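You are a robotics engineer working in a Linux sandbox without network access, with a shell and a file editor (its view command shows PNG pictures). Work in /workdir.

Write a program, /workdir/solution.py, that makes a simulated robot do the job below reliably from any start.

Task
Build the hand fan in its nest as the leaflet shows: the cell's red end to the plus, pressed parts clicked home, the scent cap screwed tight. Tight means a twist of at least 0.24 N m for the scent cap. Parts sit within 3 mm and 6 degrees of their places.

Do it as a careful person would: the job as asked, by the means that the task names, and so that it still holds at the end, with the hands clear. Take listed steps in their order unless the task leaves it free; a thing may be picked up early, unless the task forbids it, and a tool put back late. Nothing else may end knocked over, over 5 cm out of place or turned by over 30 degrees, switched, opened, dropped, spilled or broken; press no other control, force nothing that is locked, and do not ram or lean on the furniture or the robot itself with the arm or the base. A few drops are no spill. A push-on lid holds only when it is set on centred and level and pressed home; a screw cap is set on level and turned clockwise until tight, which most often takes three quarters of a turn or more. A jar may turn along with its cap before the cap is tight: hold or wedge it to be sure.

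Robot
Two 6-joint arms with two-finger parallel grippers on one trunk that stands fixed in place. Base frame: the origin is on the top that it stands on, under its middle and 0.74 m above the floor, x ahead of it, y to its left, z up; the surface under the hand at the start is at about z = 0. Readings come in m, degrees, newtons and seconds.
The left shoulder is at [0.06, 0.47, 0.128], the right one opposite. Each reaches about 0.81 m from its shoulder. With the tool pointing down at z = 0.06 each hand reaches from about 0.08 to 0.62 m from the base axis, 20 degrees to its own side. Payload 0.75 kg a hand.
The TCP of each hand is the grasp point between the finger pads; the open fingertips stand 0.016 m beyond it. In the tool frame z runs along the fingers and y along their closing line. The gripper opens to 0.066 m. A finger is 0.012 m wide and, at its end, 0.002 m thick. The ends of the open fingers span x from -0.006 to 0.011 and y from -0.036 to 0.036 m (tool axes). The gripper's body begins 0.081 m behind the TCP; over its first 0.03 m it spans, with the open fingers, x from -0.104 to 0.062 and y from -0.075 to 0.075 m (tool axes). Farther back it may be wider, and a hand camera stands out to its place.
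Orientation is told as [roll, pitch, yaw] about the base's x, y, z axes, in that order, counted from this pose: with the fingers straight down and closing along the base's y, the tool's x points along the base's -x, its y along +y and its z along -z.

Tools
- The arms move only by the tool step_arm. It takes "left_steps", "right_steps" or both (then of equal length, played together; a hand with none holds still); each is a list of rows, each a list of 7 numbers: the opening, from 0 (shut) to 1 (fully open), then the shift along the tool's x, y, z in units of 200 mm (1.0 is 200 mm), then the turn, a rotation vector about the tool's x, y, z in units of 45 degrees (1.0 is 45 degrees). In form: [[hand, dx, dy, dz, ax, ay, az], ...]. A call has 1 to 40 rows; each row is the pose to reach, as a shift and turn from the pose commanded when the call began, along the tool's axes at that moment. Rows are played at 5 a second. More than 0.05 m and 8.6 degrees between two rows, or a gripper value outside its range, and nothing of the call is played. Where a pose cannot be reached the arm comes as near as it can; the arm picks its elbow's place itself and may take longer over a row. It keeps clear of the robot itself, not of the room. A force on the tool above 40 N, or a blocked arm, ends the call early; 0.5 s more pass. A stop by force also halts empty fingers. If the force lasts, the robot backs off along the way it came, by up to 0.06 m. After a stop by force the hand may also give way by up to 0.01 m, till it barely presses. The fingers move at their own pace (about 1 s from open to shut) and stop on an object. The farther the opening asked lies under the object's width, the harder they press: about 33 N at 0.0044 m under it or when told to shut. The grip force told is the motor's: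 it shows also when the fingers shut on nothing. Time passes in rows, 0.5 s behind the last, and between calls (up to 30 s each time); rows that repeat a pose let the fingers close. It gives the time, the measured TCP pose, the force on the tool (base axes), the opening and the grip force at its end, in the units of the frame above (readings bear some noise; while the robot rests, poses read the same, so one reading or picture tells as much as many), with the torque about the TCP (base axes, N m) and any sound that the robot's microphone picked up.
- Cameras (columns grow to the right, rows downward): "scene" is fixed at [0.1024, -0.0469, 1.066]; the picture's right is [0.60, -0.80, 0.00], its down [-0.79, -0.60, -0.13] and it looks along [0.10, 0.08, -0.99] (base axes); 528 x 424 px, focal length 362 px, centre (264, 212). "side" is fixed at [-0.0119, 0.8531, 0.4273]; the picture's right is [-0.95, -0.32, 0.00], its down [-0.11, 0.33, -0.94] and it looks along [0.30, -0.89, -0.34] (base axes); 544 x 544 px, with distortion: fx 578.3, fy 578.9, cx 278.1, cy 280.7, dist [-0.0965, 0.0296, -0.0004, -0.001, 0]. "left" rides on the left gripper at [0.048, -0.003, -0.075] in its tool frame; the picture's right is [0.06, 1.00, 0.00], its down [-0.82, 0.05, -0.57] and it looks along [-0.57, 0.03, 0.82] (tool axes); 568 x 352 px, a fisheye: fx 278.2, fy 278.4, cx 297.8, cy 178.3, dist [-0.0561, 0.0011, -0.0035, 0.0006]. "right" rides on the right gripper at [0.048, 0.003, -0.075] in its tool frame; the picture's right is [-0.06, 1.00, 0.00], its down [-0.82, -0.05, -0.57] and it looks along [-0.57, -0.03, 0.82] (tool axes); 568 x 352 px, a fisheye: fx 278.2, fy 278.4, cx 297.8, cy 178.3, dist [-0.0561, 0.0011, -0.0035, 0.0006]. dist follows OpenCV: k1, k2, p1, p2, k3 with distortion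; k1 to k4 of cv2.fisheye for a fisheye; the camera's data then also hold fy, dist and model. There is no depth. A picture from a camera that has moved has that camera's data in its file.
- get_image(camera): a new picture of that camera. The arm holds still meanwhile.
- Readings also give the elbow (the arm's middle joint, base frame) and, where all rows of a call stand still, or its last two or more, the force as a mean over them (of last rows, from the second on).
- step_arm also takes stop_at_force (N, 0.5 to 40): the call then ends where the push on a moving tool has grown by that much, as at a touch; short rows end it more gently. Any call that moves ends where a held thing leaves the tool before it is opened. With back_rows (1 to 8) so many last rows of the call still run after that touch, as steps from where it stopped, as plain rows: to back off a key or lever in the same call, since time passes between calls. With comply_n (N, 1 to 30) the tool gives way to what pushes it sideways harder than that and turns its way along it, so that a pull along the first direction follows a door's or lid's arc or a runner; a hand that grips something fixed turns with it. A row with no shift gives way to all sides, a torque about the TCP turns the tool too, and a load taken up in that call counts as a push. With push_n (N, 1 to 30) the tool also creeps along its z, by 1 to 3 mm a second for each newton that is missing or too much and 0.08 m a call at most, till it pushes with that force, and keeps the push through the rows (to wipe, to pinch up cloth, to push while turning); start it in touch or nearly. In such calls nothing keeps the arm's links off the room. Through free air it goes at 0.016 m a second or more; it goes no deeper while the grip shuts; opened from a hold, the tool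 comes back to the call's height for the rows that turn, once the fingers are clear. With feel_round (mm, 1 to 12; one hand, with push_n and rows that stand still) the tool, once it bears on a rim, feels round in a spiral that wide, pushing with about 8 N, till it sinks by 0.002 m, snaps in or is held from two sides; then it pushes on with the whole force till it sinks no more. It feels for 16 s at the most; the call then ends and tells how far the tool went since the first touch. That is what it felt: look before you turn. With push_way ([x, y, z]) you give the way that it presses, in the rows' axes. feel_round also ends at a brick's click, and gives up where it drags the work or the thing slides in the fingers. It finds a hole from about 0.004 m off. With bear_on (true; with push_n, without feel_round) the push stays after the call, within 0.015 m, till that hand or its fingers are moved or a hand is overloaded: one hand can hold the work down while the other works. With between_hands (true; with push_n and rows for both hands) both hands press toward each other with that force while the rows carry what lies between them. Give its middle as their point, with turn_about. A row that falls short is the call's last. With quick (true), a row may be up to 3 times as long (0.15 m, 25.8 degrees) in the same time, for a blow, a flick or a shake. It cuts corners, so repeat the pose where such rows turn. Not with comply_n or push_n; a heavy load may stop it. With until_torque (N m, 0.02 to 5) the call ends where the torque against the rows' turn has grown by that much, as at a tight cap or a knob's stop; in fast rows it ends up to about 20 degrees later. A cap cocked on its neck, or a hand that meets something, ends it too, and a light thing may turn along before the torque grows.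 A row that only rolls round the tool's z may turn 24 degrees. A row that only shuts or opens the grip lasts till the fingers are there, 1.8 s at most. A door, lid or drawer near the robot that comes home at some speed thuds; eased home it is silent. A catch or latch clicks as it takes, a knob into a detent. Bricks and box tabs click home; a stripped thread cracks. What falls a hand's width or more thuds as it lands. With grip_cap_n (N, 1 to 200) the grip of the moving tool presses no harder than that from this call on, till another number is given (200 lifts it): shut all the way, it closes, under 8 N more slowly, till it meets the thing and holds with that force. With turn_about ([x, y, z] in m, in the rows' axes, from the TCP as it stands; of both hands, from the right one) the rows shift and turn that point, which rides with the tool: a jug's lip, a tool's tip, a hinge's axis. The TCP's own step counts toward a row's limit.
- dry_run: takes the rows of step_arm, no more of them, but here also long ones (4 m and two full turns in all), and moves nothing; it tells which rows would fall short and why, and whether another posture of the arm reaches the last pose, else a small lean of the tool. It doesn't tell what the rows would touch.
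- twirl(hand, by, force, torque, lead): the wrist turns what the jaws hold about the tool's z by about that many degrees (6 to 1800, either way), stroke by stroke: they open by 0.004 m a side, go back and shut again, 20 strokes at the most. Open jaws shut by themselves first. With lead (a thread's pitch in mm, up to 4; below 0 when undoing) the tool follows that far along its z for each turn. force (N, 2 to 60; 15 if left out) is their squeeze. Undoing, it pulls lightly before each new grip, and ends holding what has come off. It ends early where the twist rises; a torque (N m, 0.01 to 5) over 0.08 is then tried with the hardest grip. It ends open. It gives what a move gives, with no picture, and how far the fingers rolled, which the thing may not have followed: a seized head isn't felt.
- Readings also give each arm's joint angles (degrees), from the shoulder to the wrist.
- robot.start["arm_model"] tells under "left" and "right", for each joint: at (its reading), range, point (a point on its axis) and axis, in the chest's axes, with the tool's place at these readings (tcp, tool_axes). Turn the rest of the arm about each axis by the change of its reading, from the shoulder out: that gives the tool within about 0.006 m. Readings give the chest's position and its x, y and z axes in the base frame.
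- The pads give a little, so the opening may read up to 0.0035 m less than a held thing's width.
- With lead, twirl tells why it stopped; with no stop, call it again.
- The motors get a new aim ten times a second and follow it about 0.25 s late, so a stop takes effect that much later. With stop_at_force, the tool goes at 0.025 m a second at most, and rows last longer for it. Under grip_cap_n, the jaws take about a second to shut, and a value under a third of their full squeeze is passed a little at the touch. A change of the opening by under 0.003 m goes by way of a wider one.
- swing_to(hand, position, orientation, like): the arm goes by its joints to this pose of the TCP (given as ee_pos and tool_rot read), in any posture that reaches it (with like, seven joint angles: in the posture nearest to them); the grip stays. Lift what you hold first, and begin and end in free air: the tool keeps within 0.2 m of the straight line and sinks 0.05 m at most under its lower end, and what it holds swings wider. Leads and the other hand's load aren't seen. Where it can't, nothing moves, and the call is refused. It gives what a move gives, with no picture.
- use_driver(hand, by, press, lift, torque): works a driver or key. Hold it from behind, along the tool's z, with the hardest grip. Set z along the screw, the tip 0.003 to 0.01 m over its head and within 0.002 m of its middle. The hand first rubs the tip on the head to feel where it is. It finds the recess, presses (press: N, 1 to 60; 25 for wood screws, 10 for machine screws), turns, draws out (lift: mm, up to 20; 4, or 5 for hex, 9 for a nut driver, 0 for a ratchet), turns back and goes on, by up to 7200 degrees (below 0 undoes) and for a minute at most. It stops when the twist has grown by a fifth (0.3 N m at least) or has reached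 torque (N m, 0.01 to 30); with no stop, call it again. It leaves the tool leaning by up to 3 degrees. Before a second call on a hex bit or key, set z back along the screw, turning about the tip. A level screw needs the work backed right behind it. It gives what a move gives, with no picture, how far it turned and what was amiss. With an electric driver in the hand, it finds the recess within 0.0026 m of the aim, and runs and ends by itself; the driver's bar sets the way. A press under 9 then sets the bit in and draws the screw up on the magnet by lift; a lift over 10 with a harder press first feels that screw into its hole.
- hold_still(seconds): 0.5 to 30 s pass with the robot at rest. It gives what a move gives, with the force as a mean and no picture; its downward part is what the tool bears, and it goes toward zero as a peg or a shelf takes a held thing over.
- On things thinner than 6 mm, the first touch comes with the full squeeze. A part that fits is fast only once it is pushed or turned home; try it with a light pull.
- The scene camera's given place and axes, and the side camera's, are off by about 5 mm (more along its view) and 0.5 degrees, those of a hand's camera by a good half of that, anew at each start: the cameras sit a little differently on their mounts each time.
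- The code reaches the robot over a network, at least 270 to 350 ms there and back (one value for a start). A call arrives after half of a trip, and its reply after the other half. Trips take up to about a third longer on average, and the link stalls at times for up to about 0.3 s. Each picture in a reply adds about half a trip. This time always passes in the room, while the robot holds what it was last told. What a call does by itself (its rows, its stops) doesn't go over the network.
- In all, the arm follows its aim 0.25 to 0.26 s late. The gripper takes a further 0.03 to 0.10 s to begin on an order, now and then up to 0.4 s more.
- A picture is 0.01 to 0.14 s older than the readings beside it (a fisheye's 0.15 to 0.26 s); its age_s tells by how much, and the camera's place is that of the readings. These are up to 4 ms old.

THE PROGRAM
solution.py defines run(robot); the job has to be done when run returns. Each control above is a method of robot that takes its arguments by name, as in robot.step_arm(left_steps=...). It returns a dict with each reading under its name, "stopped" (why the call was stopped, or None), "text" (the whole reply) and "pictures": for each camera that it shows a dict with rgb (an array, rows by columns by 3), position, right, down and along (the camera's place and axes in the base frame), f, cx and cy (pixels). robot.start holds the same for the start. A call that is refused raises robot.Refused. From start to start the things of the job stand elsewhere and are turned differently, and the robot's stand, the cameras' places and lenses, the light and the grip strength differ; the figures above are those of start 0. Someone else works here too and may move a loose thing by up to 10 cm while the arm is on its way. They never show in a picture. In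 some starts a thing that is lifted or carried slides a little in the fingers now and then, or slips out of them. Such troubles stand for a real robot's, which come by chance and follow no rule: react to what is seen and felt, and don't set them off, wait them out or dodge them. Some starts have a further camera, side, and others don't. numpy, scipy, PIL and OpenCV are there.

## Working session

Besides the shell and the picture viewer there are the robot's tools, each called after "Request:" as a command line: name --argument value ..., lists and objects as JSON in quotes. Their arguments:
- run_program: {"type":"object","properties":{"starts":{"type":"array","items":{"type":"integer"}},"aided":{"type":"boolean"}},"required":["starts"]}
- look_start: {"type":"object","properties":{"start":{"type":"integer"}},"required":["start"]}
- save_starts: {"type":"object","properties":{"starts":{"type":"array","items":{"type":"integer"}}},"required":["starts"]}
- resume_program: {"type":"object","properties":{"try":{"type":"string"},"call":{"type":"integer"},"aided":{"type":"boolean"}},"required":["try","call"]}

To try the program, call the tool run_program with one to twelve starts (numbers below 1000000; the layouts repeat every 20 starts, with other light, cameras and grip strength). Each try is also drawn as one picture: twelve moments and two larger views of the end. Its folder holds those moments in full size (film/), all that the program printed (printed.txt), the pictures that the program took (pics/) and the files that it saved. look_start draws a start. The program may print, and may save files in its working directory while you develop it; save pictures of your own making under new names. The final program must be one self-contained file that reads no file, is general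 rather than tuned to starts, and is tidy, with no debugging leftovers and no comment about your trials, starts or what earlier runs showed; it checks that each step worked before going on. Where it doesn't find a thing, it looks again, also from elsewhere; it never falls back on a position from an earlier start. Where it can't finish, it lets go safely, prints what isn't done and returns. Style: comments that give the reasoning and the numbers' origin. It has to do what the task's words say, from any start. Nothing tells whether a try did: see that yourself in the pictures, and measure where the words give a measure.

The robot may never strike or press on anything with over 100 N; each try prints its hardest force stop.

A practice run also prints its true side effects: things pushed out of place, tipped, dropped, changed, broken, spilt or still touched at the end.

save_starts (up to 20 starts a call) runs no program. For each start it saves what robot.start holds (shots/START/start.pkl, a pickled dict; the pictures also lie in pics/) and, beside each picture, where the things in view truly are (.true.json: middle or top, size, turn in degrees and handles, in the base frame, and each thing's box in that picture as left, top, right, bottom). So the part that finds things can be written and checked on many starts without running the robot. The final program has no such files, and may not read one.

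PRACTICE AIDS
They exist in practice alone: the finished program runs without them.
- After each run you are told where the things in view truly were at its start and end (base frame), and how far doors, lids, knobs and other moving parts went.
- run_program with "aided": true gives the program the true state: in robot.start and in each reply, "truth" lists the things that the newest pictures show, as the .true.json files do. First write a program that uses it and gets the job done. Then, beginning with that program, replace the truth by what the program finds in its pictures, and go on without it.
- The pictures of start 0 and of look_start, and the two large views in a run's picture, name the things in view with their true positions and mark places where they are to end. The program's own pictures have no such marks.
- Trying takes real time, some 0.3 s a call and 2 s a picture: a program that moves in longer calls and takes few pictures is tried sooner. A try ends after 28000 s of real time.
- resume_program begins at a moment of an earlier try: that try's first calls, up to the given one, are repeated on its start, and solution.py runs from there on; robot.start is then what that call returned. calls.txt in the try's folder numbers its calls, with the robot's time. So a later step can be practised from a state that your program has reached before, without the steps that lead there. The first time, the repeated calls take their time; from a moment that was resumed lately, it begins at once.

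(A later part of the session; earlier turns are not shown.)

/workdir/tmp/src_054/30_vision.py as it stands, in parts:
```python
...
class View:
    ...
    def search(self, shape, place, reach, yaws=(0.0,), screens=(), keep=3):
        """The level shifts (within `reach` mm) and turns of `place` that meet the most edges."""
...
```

```bash
cd /workdir; grep -A46 "## five-blade" runs/056_start118/notes.txt | grep -v "found\|mark\|merit" | head -40 | cut -c1-170; echo; grep -A26 "## power key" runs/056_start113/notes.txt | grep -v "found\|mark\|merit" | head -18 | cut -c1-150;  echo; grep -A12 "## stray" runs/056_start115/notes.txt | head -12 | cut -c1-150
```

```text
## five-blade impeller right True lean 0 [ 339.29 -112.79   39.5 ]
  v51 r five-blade impeller sup 0.95 n 166 [ 3.44 -4.13  3.88  0.27  0.19 -0.33] peller [136  13   8] y-81 t0
  v52 r five-blade impeller sup 0.91 n 149 [ 0.29 -0.65  0.14 -0.16  0.08 -0.03] peller [136  13   8] y-81 t0
  miss [-0.33  1.04  0.8 ] width 22.5 21.9
  v53 r five-blade impeller held sup 0.93 n 100 [ 0.17 -0.3  -0.1  -0.03 -0.19 -0.2 ] peller [136  13  23] y-81 t0
  v54 r five-blade impeller held sup 0.93 n 100 [ 0.02  0.01 -0.13 -0.04 -0.12 -0.05] peller [271  13  57] y-114 t0
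  v55 r five-blade impeller held sup 0.90 n 100 [-0.01  0.04 -0.01  0.18 -0.09 -0.06] peller [ 350 -108   59] y-114 t0
  v56 r work sup 0.63 n 505 [-0.42  1.33  1.34  0.48  0.03 -0.03]
  peck (0, 0) [-0.24  0.35 12.98]
    F 0 [-0.32  0.51 11.66] [0.7 1.  3. ] []
    F 0 [-0.31  0.51 11.17] [0.2 0.7 3.2] []
    F 2 [-1.05 -0.32  7.98] [-1.1 -1.   3.4] []
    F 2 [-0.6  -0.43  4.09] [0.5 0.8 3.1] []
  v57 r work sup 0.74 n 525 [-1.05  1.04  1.15  0.43  0.17  0.02]
  v58 r seated sup 0.93 n 153 [-0.32 -0.94  3.   -0.33  0.05 32.08] peller [ 349 -109   43] y-114 t0
  v59 r work sup 0.78 n 548 [-0.94  0.63  1.11  0.57  0.05 -0.05]
  v60 r seated sup 0.96 n 145 [-0.61 -0.58  3.04 -0.55  0.03 32.15] peller [ 349 -109   43] y-114 t0
  v61 r work sup 0.78 n 558 [-0.97  1.21  1.19  0.41  0.14 -0.01]
  v62 r seated sup 0.90 n 146 [ 0.05 -1.03  3.13  0.18  0.06 32.2 ] peller [ 349 -109   43] y-114 t0
      ~ 266 None [-0.5   0.55  0.89] [-6.2 -7.3 -1.3] [ 0.01  0.    0.03  0.1  -0.06  0.19]
!! five-blade impeller it is not home ['peller [ 349 -109   43] y-114 t0'] ['peller [ 349 -109   43] y-114 t0'] None
  closer [ 339.34 -113.85   45.43] sup 0.73 [ 338.23 -112.14   45.47] tilt 1 ['peller [ 349 -109   43] y-114 t0']
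  plan 0.0007029587066134578 1.2771195631696796e-07
## five-blade impeller right False lean 0 [ 170. -300.    0.]
  v80 r five-blade impeller sup 0.95 n 164 [-0.73 -0.42  0.68  0.3   0.12 -0.03] peller [ 349 -109   43] y-114 t0
  v81 r five-blade impeller sup 0.93 n 152 [0.39 0.23 0.04 0.08 0.16 0.06] peller [ 349 -109   43] y-114 t0
   [338] step_arm None ['heard: snap']
  miss [1.38 1.52 3.55] width 22.599999999999998 22.8
  miss [-0.44 -0.34 -0.75] width 22.5 21.5
   [351] step_arm stopped in row 2 (right hand): the force on the tool passed its limit at 44 N (the readings are from after the stop); the commanded pose is now the meas
      ~ 351 0 [2.55 1.85 9.33] [-0.9 -0.8  5.3] [0.11 0.03 0.42 0.11 0.32 0.17]
!! five-blade impeller stopped in row 2 (right hand): the force on the tool passed its limit at 44 N (the readings are from after the stop); the commanded pose is now the
   [354] step_arm None ['stops so far: 1, the hardest at 44 N']
   [355] step_arm None ['stops so far: 1, the hardest at 44 N']
   [356] step_arm None ['stops so far: 1, the hardest at 44 N']
   [357] swing_to None ['stops so far: 1, the hardest at 44 N']
   [358] step_arm None ['stops so far: 1, the hardest at 44 N']
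   [359] step_arm None ['stops so far: 1, the hardest at 44 N']
   [360] step_arm None ['stops so far: 1, the hardest at 44 N']
   [361] step_arm None ['stops so far: 1, the hardest at 44 N']

## power key right False lean 10 [260. -60.   0.]
  v45 r power key sup 0.98 n 88 [ 1.82  0.46  0.09  0.02 -0.09 -0.13] er key [433 -28   6] y-40 t0
  v46 r power key sup 0.96 n 91 [0.08 0.83 0.5  0.36 0.1  0.18] er key [433 -28   6] y-40 t0
  miss [-0.03  1.    2.81] width 13.700000000000001 19.2
  miss [-1.3  -0.17 -0.36] width 13.899999999999999 19.3
  v47 r power key held sup 0.90 n 49 [ 0.13 -0.24 -0.09  0.25 -0.4   0.  ] er key [435 -27  23] y-42 t2
  down -0.15851211932139364
  plan 2.2876691872454202 2.287644762071536
## power key left True lean 10 [396.75  39.99  25.5 ]
  v48 l power key sup 0.99 n 82 [ 1.7   0.61 -1.01 -0.13 -0.12 -0.11] er key [259 -60   6] y-62 t0
  v49 l power key sup 0.97 n 89 [ 0.18  0.07  0.32  0.01 -0.17  0.01] er key [259 -60   6] y-62 t0
  miss [-0.05 -0.81 -0.68] width 13.5 23.5
  v50 l power key held sup 0.89 n 45 [-0.41  0.92 -0.12 -0.36 -0.4   0.  ] er key [259 -59  21] y-63 t3
  v51 l power key held sup 0.83 n 48 [ 0.06  0.23 -0.15  0.13  0.16 -0.  ] er key [353 143  43] y17 t3
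  v52 l power key held sup 0.86 n 49 [-0.03 -0.14 -0.3   0.25 -0.08 -0.  ] er key [391  41  47] y17 t3
  v53 l work sup 0.71 n 297 [-1.34  0.48  0.08 -0.05  0.67 -0.01]
  peck (0, 0) [-0.12 -0.24  9.31]
    F 0 [ 0.33 -0.35  9.62] [  6.9 -10.   -1.4] []

## stray speed board right lean 10 12.7
  v84 r speed board sup 0.82 n 151 [-1.05 -0.46  2.09 -0.13 -0.44 -0.61]  board [289 -97  24] y-53 t0
  v85 r speed board sup 0.75 n 122 [-0.19  0.15  0.34  0.05  0.33 -0.23]  board [289 -97  24] y-53 t0
      ~ 453 None [0.8  0.09 9.23] [-4.9 -9.5 22.9] [-0.   -0.02  0.22  0.24  0.26  0.19]
      ~ 454 None [0.84 0.08 9.11] [-5.07 -9.63 22.78] [-0.   -0.02  0.22  0.24  0.26  0.19]
      ~ 455 None [ 1.09 -0.84  3.34] [-2.5 -8.8  5.5] [ 0.   -0.02  0.    0.24 -0.01  0.2 ]
      ~ 456 None [0.85 0.01 8.95] [-1.4 -6.  17.8] [ 0.   -0.02  0.    0.24 -0.01  0.2 ]
      ~ 457 None [0.82 0.1  8.82] [-5.1 -8.6 19.8] [ 0.   -0.02  0.    0.24  0.05  0.25]
      ~ 458 None [0.85 0.19 8.63] [-4.6 -8.6 22.4] [ 0.   -0.02  0.    0.24  0.05  0.25]
      ~ 459 None [1.02 0.07 8.58] [ -5.9 -12.4  19.1] [ 0.   -0.02  0.    0.24  0.04  0.24]
      ~ 460 None [1.02 0.06 8.49] [ -5.2 -11.3  19.3] [ 0.   -0.02  0.    0.24  0.04  0.24]
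!! speed board the hand does not get to it [' board [289 -97  24] y-53 t0'] [' board [289 -97  24] y-53 t0'] None
```

```bash
cd /workdir; cat > tmp/t1.py <<'E'
import re,glob,collections,numpy as np
np.set_printoptions(suppress=True,precision=1,linewidth=170)
D=collections.defaultdict(list)
for f in glob.glob('runs/05[0346]_*/notes.txt'):
    cur=None
    for l in open(f):
        if l.startswith('## '): cur=re.split(' left| right',l[3:])[0]
        m=re.match(r'  v\d+ . seated sup (\S+) n \d+ \[(.*?)\](.*)',l)
        if m:
            z=re.search(r'\[ *-?\d+ +-?\d+ +(-?\d+)\]',m[3])
            D[cur].append([float(m[1])]+[float(x) for x in m[2].split()]+[float(z[1]) if z else np.nan])
for k,v in D.items():
    v=np.array(v); print(k,len(v),'sup min %.2f'%v[:,0].min(),'xy',np.sort(np.hypot(v[:,1],v[:,2]))[-3:],'z',np.percentile(v[:,3],[0,10,50,90]),np.sort(v[:,3])[-3:],'tilt',np.sort(np.hypot(v[:,4],v[:,5]))[-2:],'true z',collections.Counter(v[:,7].tolist()).most_common(3))
E
python3 tmp/t1.py; grep -A32 "## power key left" runs/056_start113/notes.txt | sed -n 9,26p | cut -c1-130
```

```text
front shell 35 sup min 0.78 xy [1.1 1.2 1.4] z [0.1 0.2 0.4 0.7] [1.2 1.2 1.5] tilt [0.7 0.7] true z [(27.0, 35)]
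five-blade impeller 21 sup min 0.89 xy [1.4 1.5 1.6] z [1.4 2.3 2.6 3. ] [3.  3.  3.1] tilt [0.6 0.7] true z [(43.0, 19), (42.0, 2)]
power key 29 sup min 0.91 xy [1.8 1.8 1.8] z [-3.4 -3.  -2.3 -1.2] [-1.1 -1.  -1. ] tilt [1.5 1.5] true z [(28.0, 29)]
speed board 27 sup min 0.60 xy [0.9 0.9 1. ] z [-0.   0.4  0.9  1.3] [1.4 1.5 1.6] tilt [0.8 0.9] true z [(49.0, 27)]
scent pad 19 sup min 0.87 xy [1.7 2.3 2.7] z [-2.8 -2.1 -1.5 -0.9] [-1.1 -0.5 -0.5] tilt [2.1 3.1] true z [(68.0, 18), (69.0, 1)]
  peck (0, 0) [-0.12 -0.24  9.31]
    F 0 [ 0.33 -0.35  9.62] [  6.9 -10.   -1.4] []
    F 2 [ 0.89 -0.17  9.02] [ 4.5 -5.3 -0.8] []
    F 4 [0.7  0.82 3.3 ] [ 0.9 -0.5  4. ] []
   [281] step_arm stopped in row 1 (left hand): the held thing left the tool; the commanded pose is now the measured one ['stopped
      ~ 281 4 [-0.38 -1.23  1.1 ] [-0.9  2.4  0.7] [-0.18  0.05  0.23  0.2  -0.59  0.02]
!! power key stopped in row 1 (left hand): the held thing left the tool; the commanded pose is now the measured one ['er key [394 
      power key merit 0.43 [ 348.45 -521.43] [0.22 0.4 ]
      power key merit 0.41 [ 302.75 -455.4 ] [0.45 0.51]
      power key merit 0.40 [ 348.45 -455.4 ] [0.39 0.45]
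      power key merit 0.39 [ 330.78 -676.76] [0.45 0.51]
      power key merit 0.39 [ 485.84 -648.8 ] [0.55 0.6 ]
   found power key None
      mark speed board [-0.09 -0.   -0.19 -0.1 ]
      speed board merit 0.58 [343.97 288.44] [0.53 0.46]
      mark speed board [-0.3   0.57 -0.18 -0.17]
   found speed board (array([346.94, 293.29]), -159)
      mark short cell [0.02 1.42]
```

```bash
cd /workdir; wc -l src/*; cat src/80_job.py
```

```text
    10 src/00_doc.txt
    98 src/10_geo.py
   140 src/20_shape.py
   116 src/25_parts.py
    82 src/27_catalogue.py
   162 src/30_vision.py
   290 src/40_arm.py
    96 src/50_hand.py
   240 src/60_site.py
   219 src/65_survey.py
   127 src/67_stray.py
   432 src/70_handling.py
   171 src/75_cap.py
    75 src/80_job.py
  2258 total


# --------------------------------------------------------------------------------------
# The job.
# --------------------------------------------------------------------------------------

def recover(site):
    """After a mishap: both hands empty, in free air, and in step with the robot again."""
    site.in_doubt = True
    for arm in site.arms:
        arm.rest()
        if arm.load is not None and not grips(arm, arm.load[0]):
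            part, held = arm.load
            part.missed, arm.load = arm.tool() @ held, None
        if arm.load is None and arm.opening == 0 and arm.width > 2:
            arm.jaws(arm.width + 7)
        if apply(arm.tool(), FINGERTIP)[2] < 90:
            arm.slide(shifted(arm.tool(), z=30), 0)
        if not arm.in_step:
            arm.swing(arm.near(shifted(arm.tool(), z=10)))
        if arm.load is not None:
            put_back(site, arm)
    site.upset = False


def persist(site, name, step, tries):
    """Call `step` until it returns True, and recover from whatever interrupts it."""
    for _ in range(tries):
        try:
            if site.upset:
                recover(site)
            if step(site):
                return True
        except (Interrupted, np.linalg.LinAlgError) as why:
            site.upset = True
            print(f"{name}: {why}")
            log("!!", name, why, truth(site.arms[0]), truth(site.arms[1]), trace(8 * ("get to" in str(why)) or 1))
    return False


def advance(site, part):
    """Take a part one move nearer to its seat; tells whether it is there."""
    if part.fitted:
        return True
    if part.place is None or site.in_doubt:
        seek(site, part)
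    if part.place is None:
        raise Interrupted("it is not to be seen")
    arm, grasp, target, final = plan(site, part)
    watch(site)
    log("##", part.name, arm.side, final, "lean", round(tilt_of(grasp @ pose(DOWN)) / DEG), target[:3, 3])
    park(site, site.arms[arm is site.arms[0]])
    pick(site, arm, part, grasp)
    (seat_part if final else put_down)(site, arm, target)
    return part.fitted


def withdraw(site):
    for arm in site.arms:
        park(site, arm)
    return True


def run(robot):
    site = Site(robot)
    steps = [("finding the nest", set_up, 3)]
    steps += [(f"fitting the {part.name}", partial(advance, part=part), 12) for part in site.parts]
    steps += [("tightening the scent cap", tighten, 3)]
    while steps and persist(site, *steps[0]):
        steps.pop(0)
        checkpoint(site, "done%d" % (11 - len(steps)))
    site.faults += [name for name, _, _ in steps]
    if not persist(site, "clearing the hands", withdraw, 4):
        site.faults.append("clearing the hands")
    print("Not done: " + ", ".join(site.faults) if site.faults else "The fan is built.")
```

```bash
cd /workdir; cat src/70_handling.py
```

```text
# --------------------------------------------------------------------------------------
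# Choosing a hand and a grasp.
# --------------------------------------------------------------------------------------

# Leaning the fingers lengthens the reach. The steepest leans stand up a part that is on its side.
LEANS = np.radians([0, 10, -10, 20, -20, 30, -30, 40, -40, 50])


def alike(one, other):
    gap = to_twist(inverse(one) @ other)
    return np.linalg.norm(gap[:3]) < 14 and np.linalg.norm(gap[3:]) < 15 * DEG


def grasp_costs(arm, part, place, lean, obstacles):
    """For each way to hold a part at `place`: the arm's strain and the hand's want of room."""
    floor, costs = min(place[2, 3], apply(place, part.points)[:, 2].min()), []
    for yaw in part.grip_yaws:
        grasp = part.grasp(yaw, lean)
        tool, width = place @ grasp, part.width_in(grasp)
        fingers = apply(tool, finger_points(width + 8))
        cost = strain(arm, tool) if fingers[:, 2].min() > floor - 1 else np.inf
        if cost < np.inf:
            room = min(clearance(fingers, obstacles), body_room(tool, obstacles) - 15)
            cost += np.inf if room < -1.5 else (max(0, 8 - room) / 5) ** 2
            cost += (4 * tool[2, 1]) ** 2 + 3 * (width != part.breadth)  # best level and across
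            cost += 3 * sum(alike(tool, other) for other in part.botched)
        costs.append(cost)
    return np.array(costs)


def best_move(site, part, source, target, arms):
    """The cheapest (cost, arm, grasp, target) to take a part from a pose (None: any) to another."""
    obstacles, best = site.obstacles(without=part), (np.inf, None, None, None)
    for lean, arm in itertools.product(LEANS, arms):
        base = (lean / (15 * DEG)) ** 2
        if base >= best[0]:
            break
        picks = 0 * part.grip_yaws if source is None else grasp_costs(arm, part, source, lean, obstacles)
        if base + picks.min() >= best[0]:
            continue
        drops = grasp_costs(arm, part, target, lean, obstacles)
        i, j = (picks.argmin(), drops.argmin()) if part.round else [(picks + drops).argmin()] * 2
        if base + picks[i] + drops[j] < best[0]:
            turned = target @ level(yaw=part.grip_yaws[j] - part.grip_yaws[i])
            best = base + picks[i] + drops[j], arm, part.grasp(part.grip_yaws[i], lean), turned
    return best


def free_spots(site, part, near):
    """Bare places for a part in the middle of the bench, the nearest to all of `near` first."""
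    obstacles = site.obstacles(without=part)
    spots = [level(x, y) for x in range(140, 400, 30) for y in range(-300, 301, 30)]
    # Close to the robot's own pole a hand has little room, so those places come late.
    spots.sort(key=lambda spot: max(np.linalg.norm(spot[:2, 3] - point[:2]) for point in near)
               + 3 * max(0, 255 - np.linalg.norm(spot[:2, 3])))
    for spot, yaw in itertools.product(spots, [0] if part.round else np.radians([90, 270, 180, 0])):
        if clearance(apply(spot @ level(yaw=yaw), part.points), obstacles) > 25:
            yield spot @ level(yaw=yaw)


def plan(site, part):
    """The arm, grasp and target of the next move, and whether that move seats the part."""
    seat = site.work_place() @ shifted(part.seat, z=part.entry / 2)
    direct = best_move(site, part, part.place, seat, site.arms)
    ideal = best_move(site, part, None, seat, site.arms)
    log("  plan", direct[0], ideal[0])
    if ideal[1] is None:
        raise Interrupted("neither hand can reach its seat")
    if direct[1] is None or part.astray or part.width_in(direct[2]) != part.breadth:
        direct = np.inf, None, None, None
    if direct[0] < ideal[0] + 1.5:
        return (*direct[1:], True)
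    # A part that is astray or awkward to reach is first laid where the better hand can take it.
    best = direct[0] - 1, *direct[1:], True
    shoulders = [arm.chain.shoulder for arm in (ideal[1], site.arms[int(part.place[1, 3] < 0)])]
    for spot in itertools.islice(free_spots(site, part, shoulders), 16):
        first = best_move(site, part, part.place, spot, site.arms)
        cost = first[0] / 4 + best_move(site, part, spot, seat, [ideal[1]])[0]
        if cost < best[0]:
            best = cost, *first[1:], False
        if best[0] < ideal[0] + 0.7:
            break
    if best[0] == np.inf:
        raise Interrupted("neither hand can reach it")
    return best[1:]


# --------------------------------------------------------------------------------------
# Taking up and laying down.
# --------------------------------------------------------------------------------------

GRIP = 25  # N; firm enough to push a part home with, and gentle on the plastic


def measure(site, arm, part, reach):
    """Where a part lies, seen from where the hand is now; None if it is not about its place."""
    view, screens = look(arm), [(site.work(), site.work_place())]
    if part.astray:  # known in every direction, but only to a few millimetres
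        search = spread(2.5, 2.5, 2, 3), 6, (0.0,), (-6, -3, 0, 3, 6)
    else:
        search = spread(6, 1.5, 0.7, 6), reach, part.yaws(8) if reach > 20 else (0.0,)
    fit = find(view, part.shape, part.place, *search, screens=screens)
    note(part.name, arm, view, part.shape, fit, part.place)
    if fit.support < 0.55:
        return None
    place = view.camera @ fit.place
    if part.mark is not None and reach > 20 and not part.astray:  # it may be the wrong way round
        place = place @ turned_right(part, [(view, fit.place)])
        place = find(view, part.shape, place, spread(2, 1, 0.5, 2), screens=screens).place
        place = view.camera @ place
    return place


def grips(arm, part):
    """Whether the shut fingers stand at the part's width; the pads give by up to 3.5 mm."""
    return -4 < arm.width - part.width < 2


def close_on(arm, part, goal, opening, force):
    """Grip a part. The hand may jump as the fingers start; then they open and try again."""
    for _ in range(3):
        arm.jaws(0.0, grip_cap_n=force)
        log("  miss", arm.miss(goal), "width", arm.width, arm.squeeze)
        if not grips(arm, part):
            raise Interrupted("the fingers did not close on it")
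        if np.abs(arm.miss(goal)).max() < 2.3:
            return
        arm.jaws(opening)
        arm.settle(goal, 0.9, 0.7)
    raise Interrupted("the hand does not keep still")


def above(tool, height):
    """The pose, drawn back along the steepest line that is square to the fingers' closing line."""
    closing = tool[:3, 1]
    return shifted(tool, *height * unit((0, 0, 1) - closing * closing[2]))


def pick(site, arm, part, grasp):
    """Close in on a part, looking twice on the way, and take it up."""
    obstacles = site.obstacles(without=part)
    part.width, part.missed = part.width_in(grasp), part.place

    def room(spare):  # on either side of a finger: toward the part, and toward its neighbours
        fingers = apply(part.place @ grasp, finger_points(part.width + spare))
        return min(spare / 2, clearance(fingers, obstacles) + 1)
    opening = arm.opening = part.width + max((16, 12, 9, 6), key=room)
    part.botched.append(part.place @ grasp)  # until it has worked
    travel(site, arm, above(part.place @ grasp, max(part.top - part.grip[2] + 18, 38)))
    for reach, height, slack in ((24, part.top - part.grip[2] + 5, 1.4), (5, 0, 0.9)):
        before, part.place = part.place, measure(site, arm, part, reach)
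        if part.place is None:
            raise Interrupted("it is no longer where it was")
        if part.round:  # keep the hand's turn, whichever way the part's own x axis points now
            grasp = level(yaw=yaw_of(inverse(part.place) @ before)) @ grasp
        if not alike(part.place @ grasp, part.botched[-1]):  # the room for the hand is not known
            part.botched.pop()
            part.missed = None
            raise Interrupted("it has been moved")
        goal = above(part.place @ grasp, height)
        arm.slide(goal)
        if not arm.settle(goal, slack, 0.75 * slack):
            raise Interrupted("the hand does not get to it")
    close_on(arm, part, goal, opening, GRIP)
    held = inverse(arm.tool()) @ part.place
    part.botched.pop()
    part.origin, part.place = None if part.astray else part.place, None
    arm.load = part, shifted(held, y=-apply(held, part.grip)[1])  # the fingers have centred it
    arm.slide(shifted(arm.tool(), z=15))
    if not part.astray:
        check_load(arm, look(arm), spread(0.6, 0.4, 1, 2))


def held_as_seen(arm, view, covariance):
    """The held part's pose in the tool frame, and how far that is from what was assumed."""
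    part, held = arm.load
    if not grips(arm, part):
        raise Interrupted("it has slipped out of the fingers")
    prior = inverse(arm.mount) @ held
    fits = [(view.refine(part.shape, prior @ level(z=z), prior @ level(z=z * (z < -3)), covariance,
                         reaches=(3, 3, 2, 2)), z) for z in (0, -2.5, 2.5, -5, 5, -7.5)]
    # A slide has to fit clearly better than none.
    fit, _ = max(fits, key=lambda pair: pair[0].support - 0.015 * abs(pair[1]))
    note(part.name + " held", arm, view, part.shape, fit, arm.tool() @ held)
    if fit.support < 0.33:  # the fingers' shade takes up to half of the edges
        raise Interrupted("it has turned in the fingers")
    seen = arm.mount @ fit.place
    return seen, np.linalg.norm(apply(seen, part.grip) - apply(held, part.grip))


def check_load(arm, view, covariance):
    """Measure the held part. One that has slid far is held too near its top to be pressed home."""
    held, slide = held_as_seen(arm, view, covariance)
    arm.load = arm.load[0], held
    if slide > 3:
        raise Interrupted("it has slid in the fingers")


def let_go(arm, part):
    """Take the pressure off, open just enough, and rise clear of the part."""
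    arm.load = None
    arm.slide(shifted(arm.tool(), z=-0.2), 0)
    arm.jaws(part.width + 7)
    arm.slide(shifted(arm.tool(), z=part.top - part.grip[2] + 10), 0)


def put_down(site, arm, spot, doubt=3):
    """Set the load down, feeling for the bench: it may hang up to `doubt` mm lower than thought."""
    part, held = arm.load
    doubt += 6 * part.astray
    goal = spot @ inverse(held)
    travel(site, arm, shifted(goal, z=doubt + 12))
    arm.slide(shifted(goal, z=doubt + 2), 0)
    height = arm.bear_down(goal, 4, -8)
    log("  down", height)
    if height > doubt + 7:  # far from the nest, the readings of the height err by up to 7 mm
        raise Interrupted("something is in the way on the bench")
    part.place, part.astray, part.missed = spot, False, None
    let_go(arm, part)


def put_back(site, arm):
    """Lay the load where it came from, or else on any free spot that the hand can get to."""
    part, held = arm.load
    spots = free_spots(site, part, [arm.chain.shoulder, arm.tool()[:3, 3]])
    for spot in itertools.chain([] if part.origin is None else [part.origin], spots):
        if part.round:
            spot = spot @ level(yaw=yaw_of(inverse(spot) @ arm.tool() @ held))
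        for turn in (0, 45, -45, 90, -90, 135, -135, 180) if part.round else (0,):
            goal = spot @ level(yaw=turn * DEG) @ inverse(held)
            if can_go(site, arm, goal):
                return put_down(site, arm, goal @ held, doubt=20)
    raise Interrupted("there is no room to lay it down")


def can_go(site, arm, goal):
    if strain(arm, goal) == np.inf or body_room(goal, site.obstacles()) < 10:
        return False
    try:
        return bool(route(arm, shifted(goal, z=28), site.obstacles()))
    except Interrupted:
        return False


# --------------------------------------------------------------------------------------
# Seating a part.
# --------------------------------------------------------------------------------------

# Where to try a part, in mm from the measured seat; the tightest fit takes about 0.8 mm of error.
PECKS = [[(0, 0), (0, 0), (x, y), (-x, -y), (-y, x), (y, -x)]
         for x, y in ((1, 0), (1.2, 1.2), (2, 0))]


def lifted_clear(site, arm, goal):
    """The pose, raised until the hand and its load are 8 mm clear of everything."""
    points, obstacles = hand_points(arm), site.obstacles()
    for _ in range(10):
        if clearance(apply(goal, points), obstacles) < 8:
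            goal = shifted(goal, z=5)
    return goal


def see_work(site, arm, view, screens=()):
    """The work's pose as this arm has it in its present posture."""
    fit = find(view, site.work(), site.work_place(), spread(2, 1.5, 0.5, 0.5), 5, screens=screens)
    note("work", arm, view, site.work(), fit, site.work_place())
    if fit.support < 0.35:
        raise Interrupted("the work is not as it should be")
    if site.parts[0].fitted:
        note_plus(site, view, fit.place)
    return view.camera @ fit.place


def aim(site, arm, target):
    """Measure the held part over the bare mat, then its seat; returns the tool's goal.

    None if the part has moved in the fingers between the two.
    """
    part, held = arm.load
    hover = shifted(target @ inverse(held), z=part.entry / 2 + 10)
    obstacles, out = site.obstacles(), 65 + min(part.radius, 35)

    def bother(shift):
        under = apply(shifted(target, *shift), part.points) * (1, 1, 0)
        return (strain(arm, shifted(hover, *shift)) + np.linalg.norm(shift) / 60
                + apart(shifted(hover, *shift), arm.tool()) / 100
                - min(clearance(under, obstacles), 25) / 12)
    shifts = [(-back, side * (out + more)) for back in (0, 40, 80) for more in (0, 30)
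              for side in (1, -1)]
    travel(site, arm, lifted_clear(site, arm, shifted(hover, *min(shifts, key=bother))))
    check_load(arm, look(arm), spread(0.7, 1.5, 1, 1))
    _, held = arm.load
    hover = shifted(target @ inverse(held), z=part.entry / 2 + 10)
    if part.radius > 30:  # it would hide its own seat
        aside = 60 * hover[:3, 1] * np.sign(hover[:3, 1] @ (arm.chain.shoulder - hover[:3, 3]))
        hover = lifted_clear(site, arm, shifted(hover, *aside))
    travel(site, arm, hover)
    view = look(arm)
    if held_as_seen(arm, view, spread(0.7, 1.5, 1, 1))[1] > 1.8:
        return None
    target = see_work(site, arm, view, [(part.shape, arm.tool() @ held)]) @ part.seat
    if part.round:
        target = target @ level(yaw=yaw_of(inverse(target) @ arm.tool() @ held))
    goal = target @ inverse(held)
    if part.radius > 30:
        travel(site, arm, shifted(goal, z=part.entry + 8))
    return goal


def height_over(arm, goal):
    return -arm.miss(goal, arm.load[1][:3, 3])[2]


def engage(arm, goal, offsets):
    """Lower the part onto its seat again and again, a little off each time, till it sinks in.

    Returns the force that it took; None if it does not go in.
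    """
    part, held = arm.load
    for offset in offsets:
        aimed_at = shifted(goal, *offset)
        arm.slide(shifted(aimed_at, z=part.entry + 2.5), 0)
        arm.settle(shifted(aimed_at, z=part.entry + 2.5), 0.45, 0.8, held[:3, 3])
        log("  peck", offset, -arm.miss(goal, held[:3, 3]))
        force, height = 0, height_over(arm, goal)
        while force <= 6:
            arm.slide(shifted(aimed_at, z=height - 2), force)
            before, height = height, height_over(arm, goal)
            log("    F", force, -arm.miss(goal, held[:3, 3]), arm.force, arm.clicks)
            if height < part.entry - 2.5 or arm.last_heard("snap"):
                return force
            force += 2 * (before - height < 0.6)
    return None


def press(arm, goal, force):
    """Push on, harder whenever the part stops sinking; tells whether it is as far in as it should be."""
    part, _ = arm.load
    force, height = max(force, 2), height_over(arm, goal)
    most, engaged = 22 if part.clicks else max(force, 4), shifted(arm.tool(), z=-height)
    while force <= most and height > -4 and not arm.last_heard("snap"):
        if height < part.drop:
            return True
        arm.slide(shifted(engaged, z=height - 1.2), force)
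        before, height = height, height_over(arm, goal)
        log("    press", force, -arm.miss(goal, arm.load[1][:3, 3]), arm.force, arm.clicks)
        if height > part.entry - 0.5 and not arm.last_heard("snap"):  # it has jumped out again
            return False
        force += 2 * (before - height < 0.6)
    return arm.last_heard("snap") or not part.clicks


def push_home(arm, part, place):
    """Press on a part that lies in its seat with the fingertips, till it clicks."""
    rotation = arm.tool()[:3, :3]
    corner = FINGERTIP - (np.clip(50 * rotation[2, 0], -5, 5), 0, 0)  # the lower one, if they lean
    goal = pose(rotation, apply(place, (0, 0, part.face)) - rotation @ corner)
    above = shifted(goal, z=part.top - part.face + 6)
    arm.slide(above)
    arm.jaws(8)  # astride the motor's shaft, and still within the grille's neck
    arm.settle(above, 0.8, 1.5)
    arm.bear_down(goal, 22, -5, lambda: arm.last_heard("snap"))
    log("  push", -arm.miss(goal), arm.force, arm.clicks)
    arm.slide(shifted(arm.tool(), z=part.top - part.face + 12), 0)


def inspect(site, arm, part, goal, held):
    """Look at a part that has been let go: its pose (None if not seen), and whether it is seated."""
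    for aside, up in ((0, 30), (20, 40), (-20, 40)):
        arm.slide(lifted_clear(site, arm, shifted(goal @ level(y=aside), z=up)))
        view = look(arm)
        work = see_work(site, arm, view, [(part.shape, goal @ held)])
        seat, yaws = work @ part.seat, part.yaws(8) if part.round else (0,)
        fit = find(view, part.shape, seat, spread(1, 3, 2, 2), 3, yaws, (-3, 0, 3, 6),
                   [(site.work(), work)])
        note("seated", arm, view, part.shape, fit, seat)
        off = inverse(seat) @ view.camera @ fit.place
        # One view tells the height to about 2 mm; a part that sits on a rim is 5 mm high or askew.
        if fit.support > 0.5 and max(np.hypot(*off[:2, 3]), off[2, 3]) < 3 and tilt_of(off) < 5 * DEG:
            return site.work_place() @ part.seat, True
    return site.work_place() @ part.seat @ off if fit.support > 0.5 else None, False


def note_plus(site, view, shell):
    """Compare the floor under the cell's two ends: the plus label is red."""
    cell = next(part for part in site.parts if part.name == "short cell")
    patch = np.array([(9 + x, y, -2.2) for x in (-4, 4) for y in (-4, 4)])  # round the white cross
    ends = apply(shell @ cell.seat, [patch, patch * (-1, 1, 1)])
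    if cell.place is not None and view.shows(ends).all():  # in hand, its own red would mislead
        here, there = view.tints(ends)[..., 0].mean(1)
        log("  plus", here, there)
        if abs(here - LILAC[0]) < 0.3 and there > 1.3:  # the label reads 1.5 to 1.8
            cell.seat = cell.seat @ level(yaw=np.pi)


def seat_part(site, arm, target):
    """Put the held part into its seat, let go, and see that it is home."""
    part, _ = arm.load
    site.clicks.clear()
    try:
        for offsets in PECKS:
            goal = aim(site, arm, target)
            if goal is not None:
                held, force = arm.load[1], engage(arm, goal, offsets)
                if force is not None and press(arm, goal, force):
                    break
                arm.slide(shifted(goal, z=part.entry + 10), 0)
        else:
            raise Interrupted("it does not go into its seat")
    finally:
        if part.clicks and "snap" in site.clicks:  # it is fast now, and must not be lifted again
            part.fitted, arm.load = True, None
    if part is site.parts[-1]:
        part.fitted, arm.load = True, None  # nor must the cap, once it has been turned
        run_down(site, arm, goal, held)
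    part.place = None if part.fitted else goal @ held
    part.astray, part.missed = True, goal @ held  # until it is known to be home
    let_go(arm, part)
    if not part.fitted:
        part.place, seated = inspect(site, arm, part, goal, held)
        if not seated:
            raise Interrupted("it is not home")
    for _ in range(3):
        if part.clicks and not arm.last_heard("snap"):
            push_home(arm, part, goal @ held)
    if part.clicks and "snap" not in site.clicks:
        raise Interrupted("it does not click")
    part.place, part.fitted = None, True
    if part.clicks and arm.last_heard("pop"):
        site.faults.append(f"pressing home what has come loose under the {part.name}")
```

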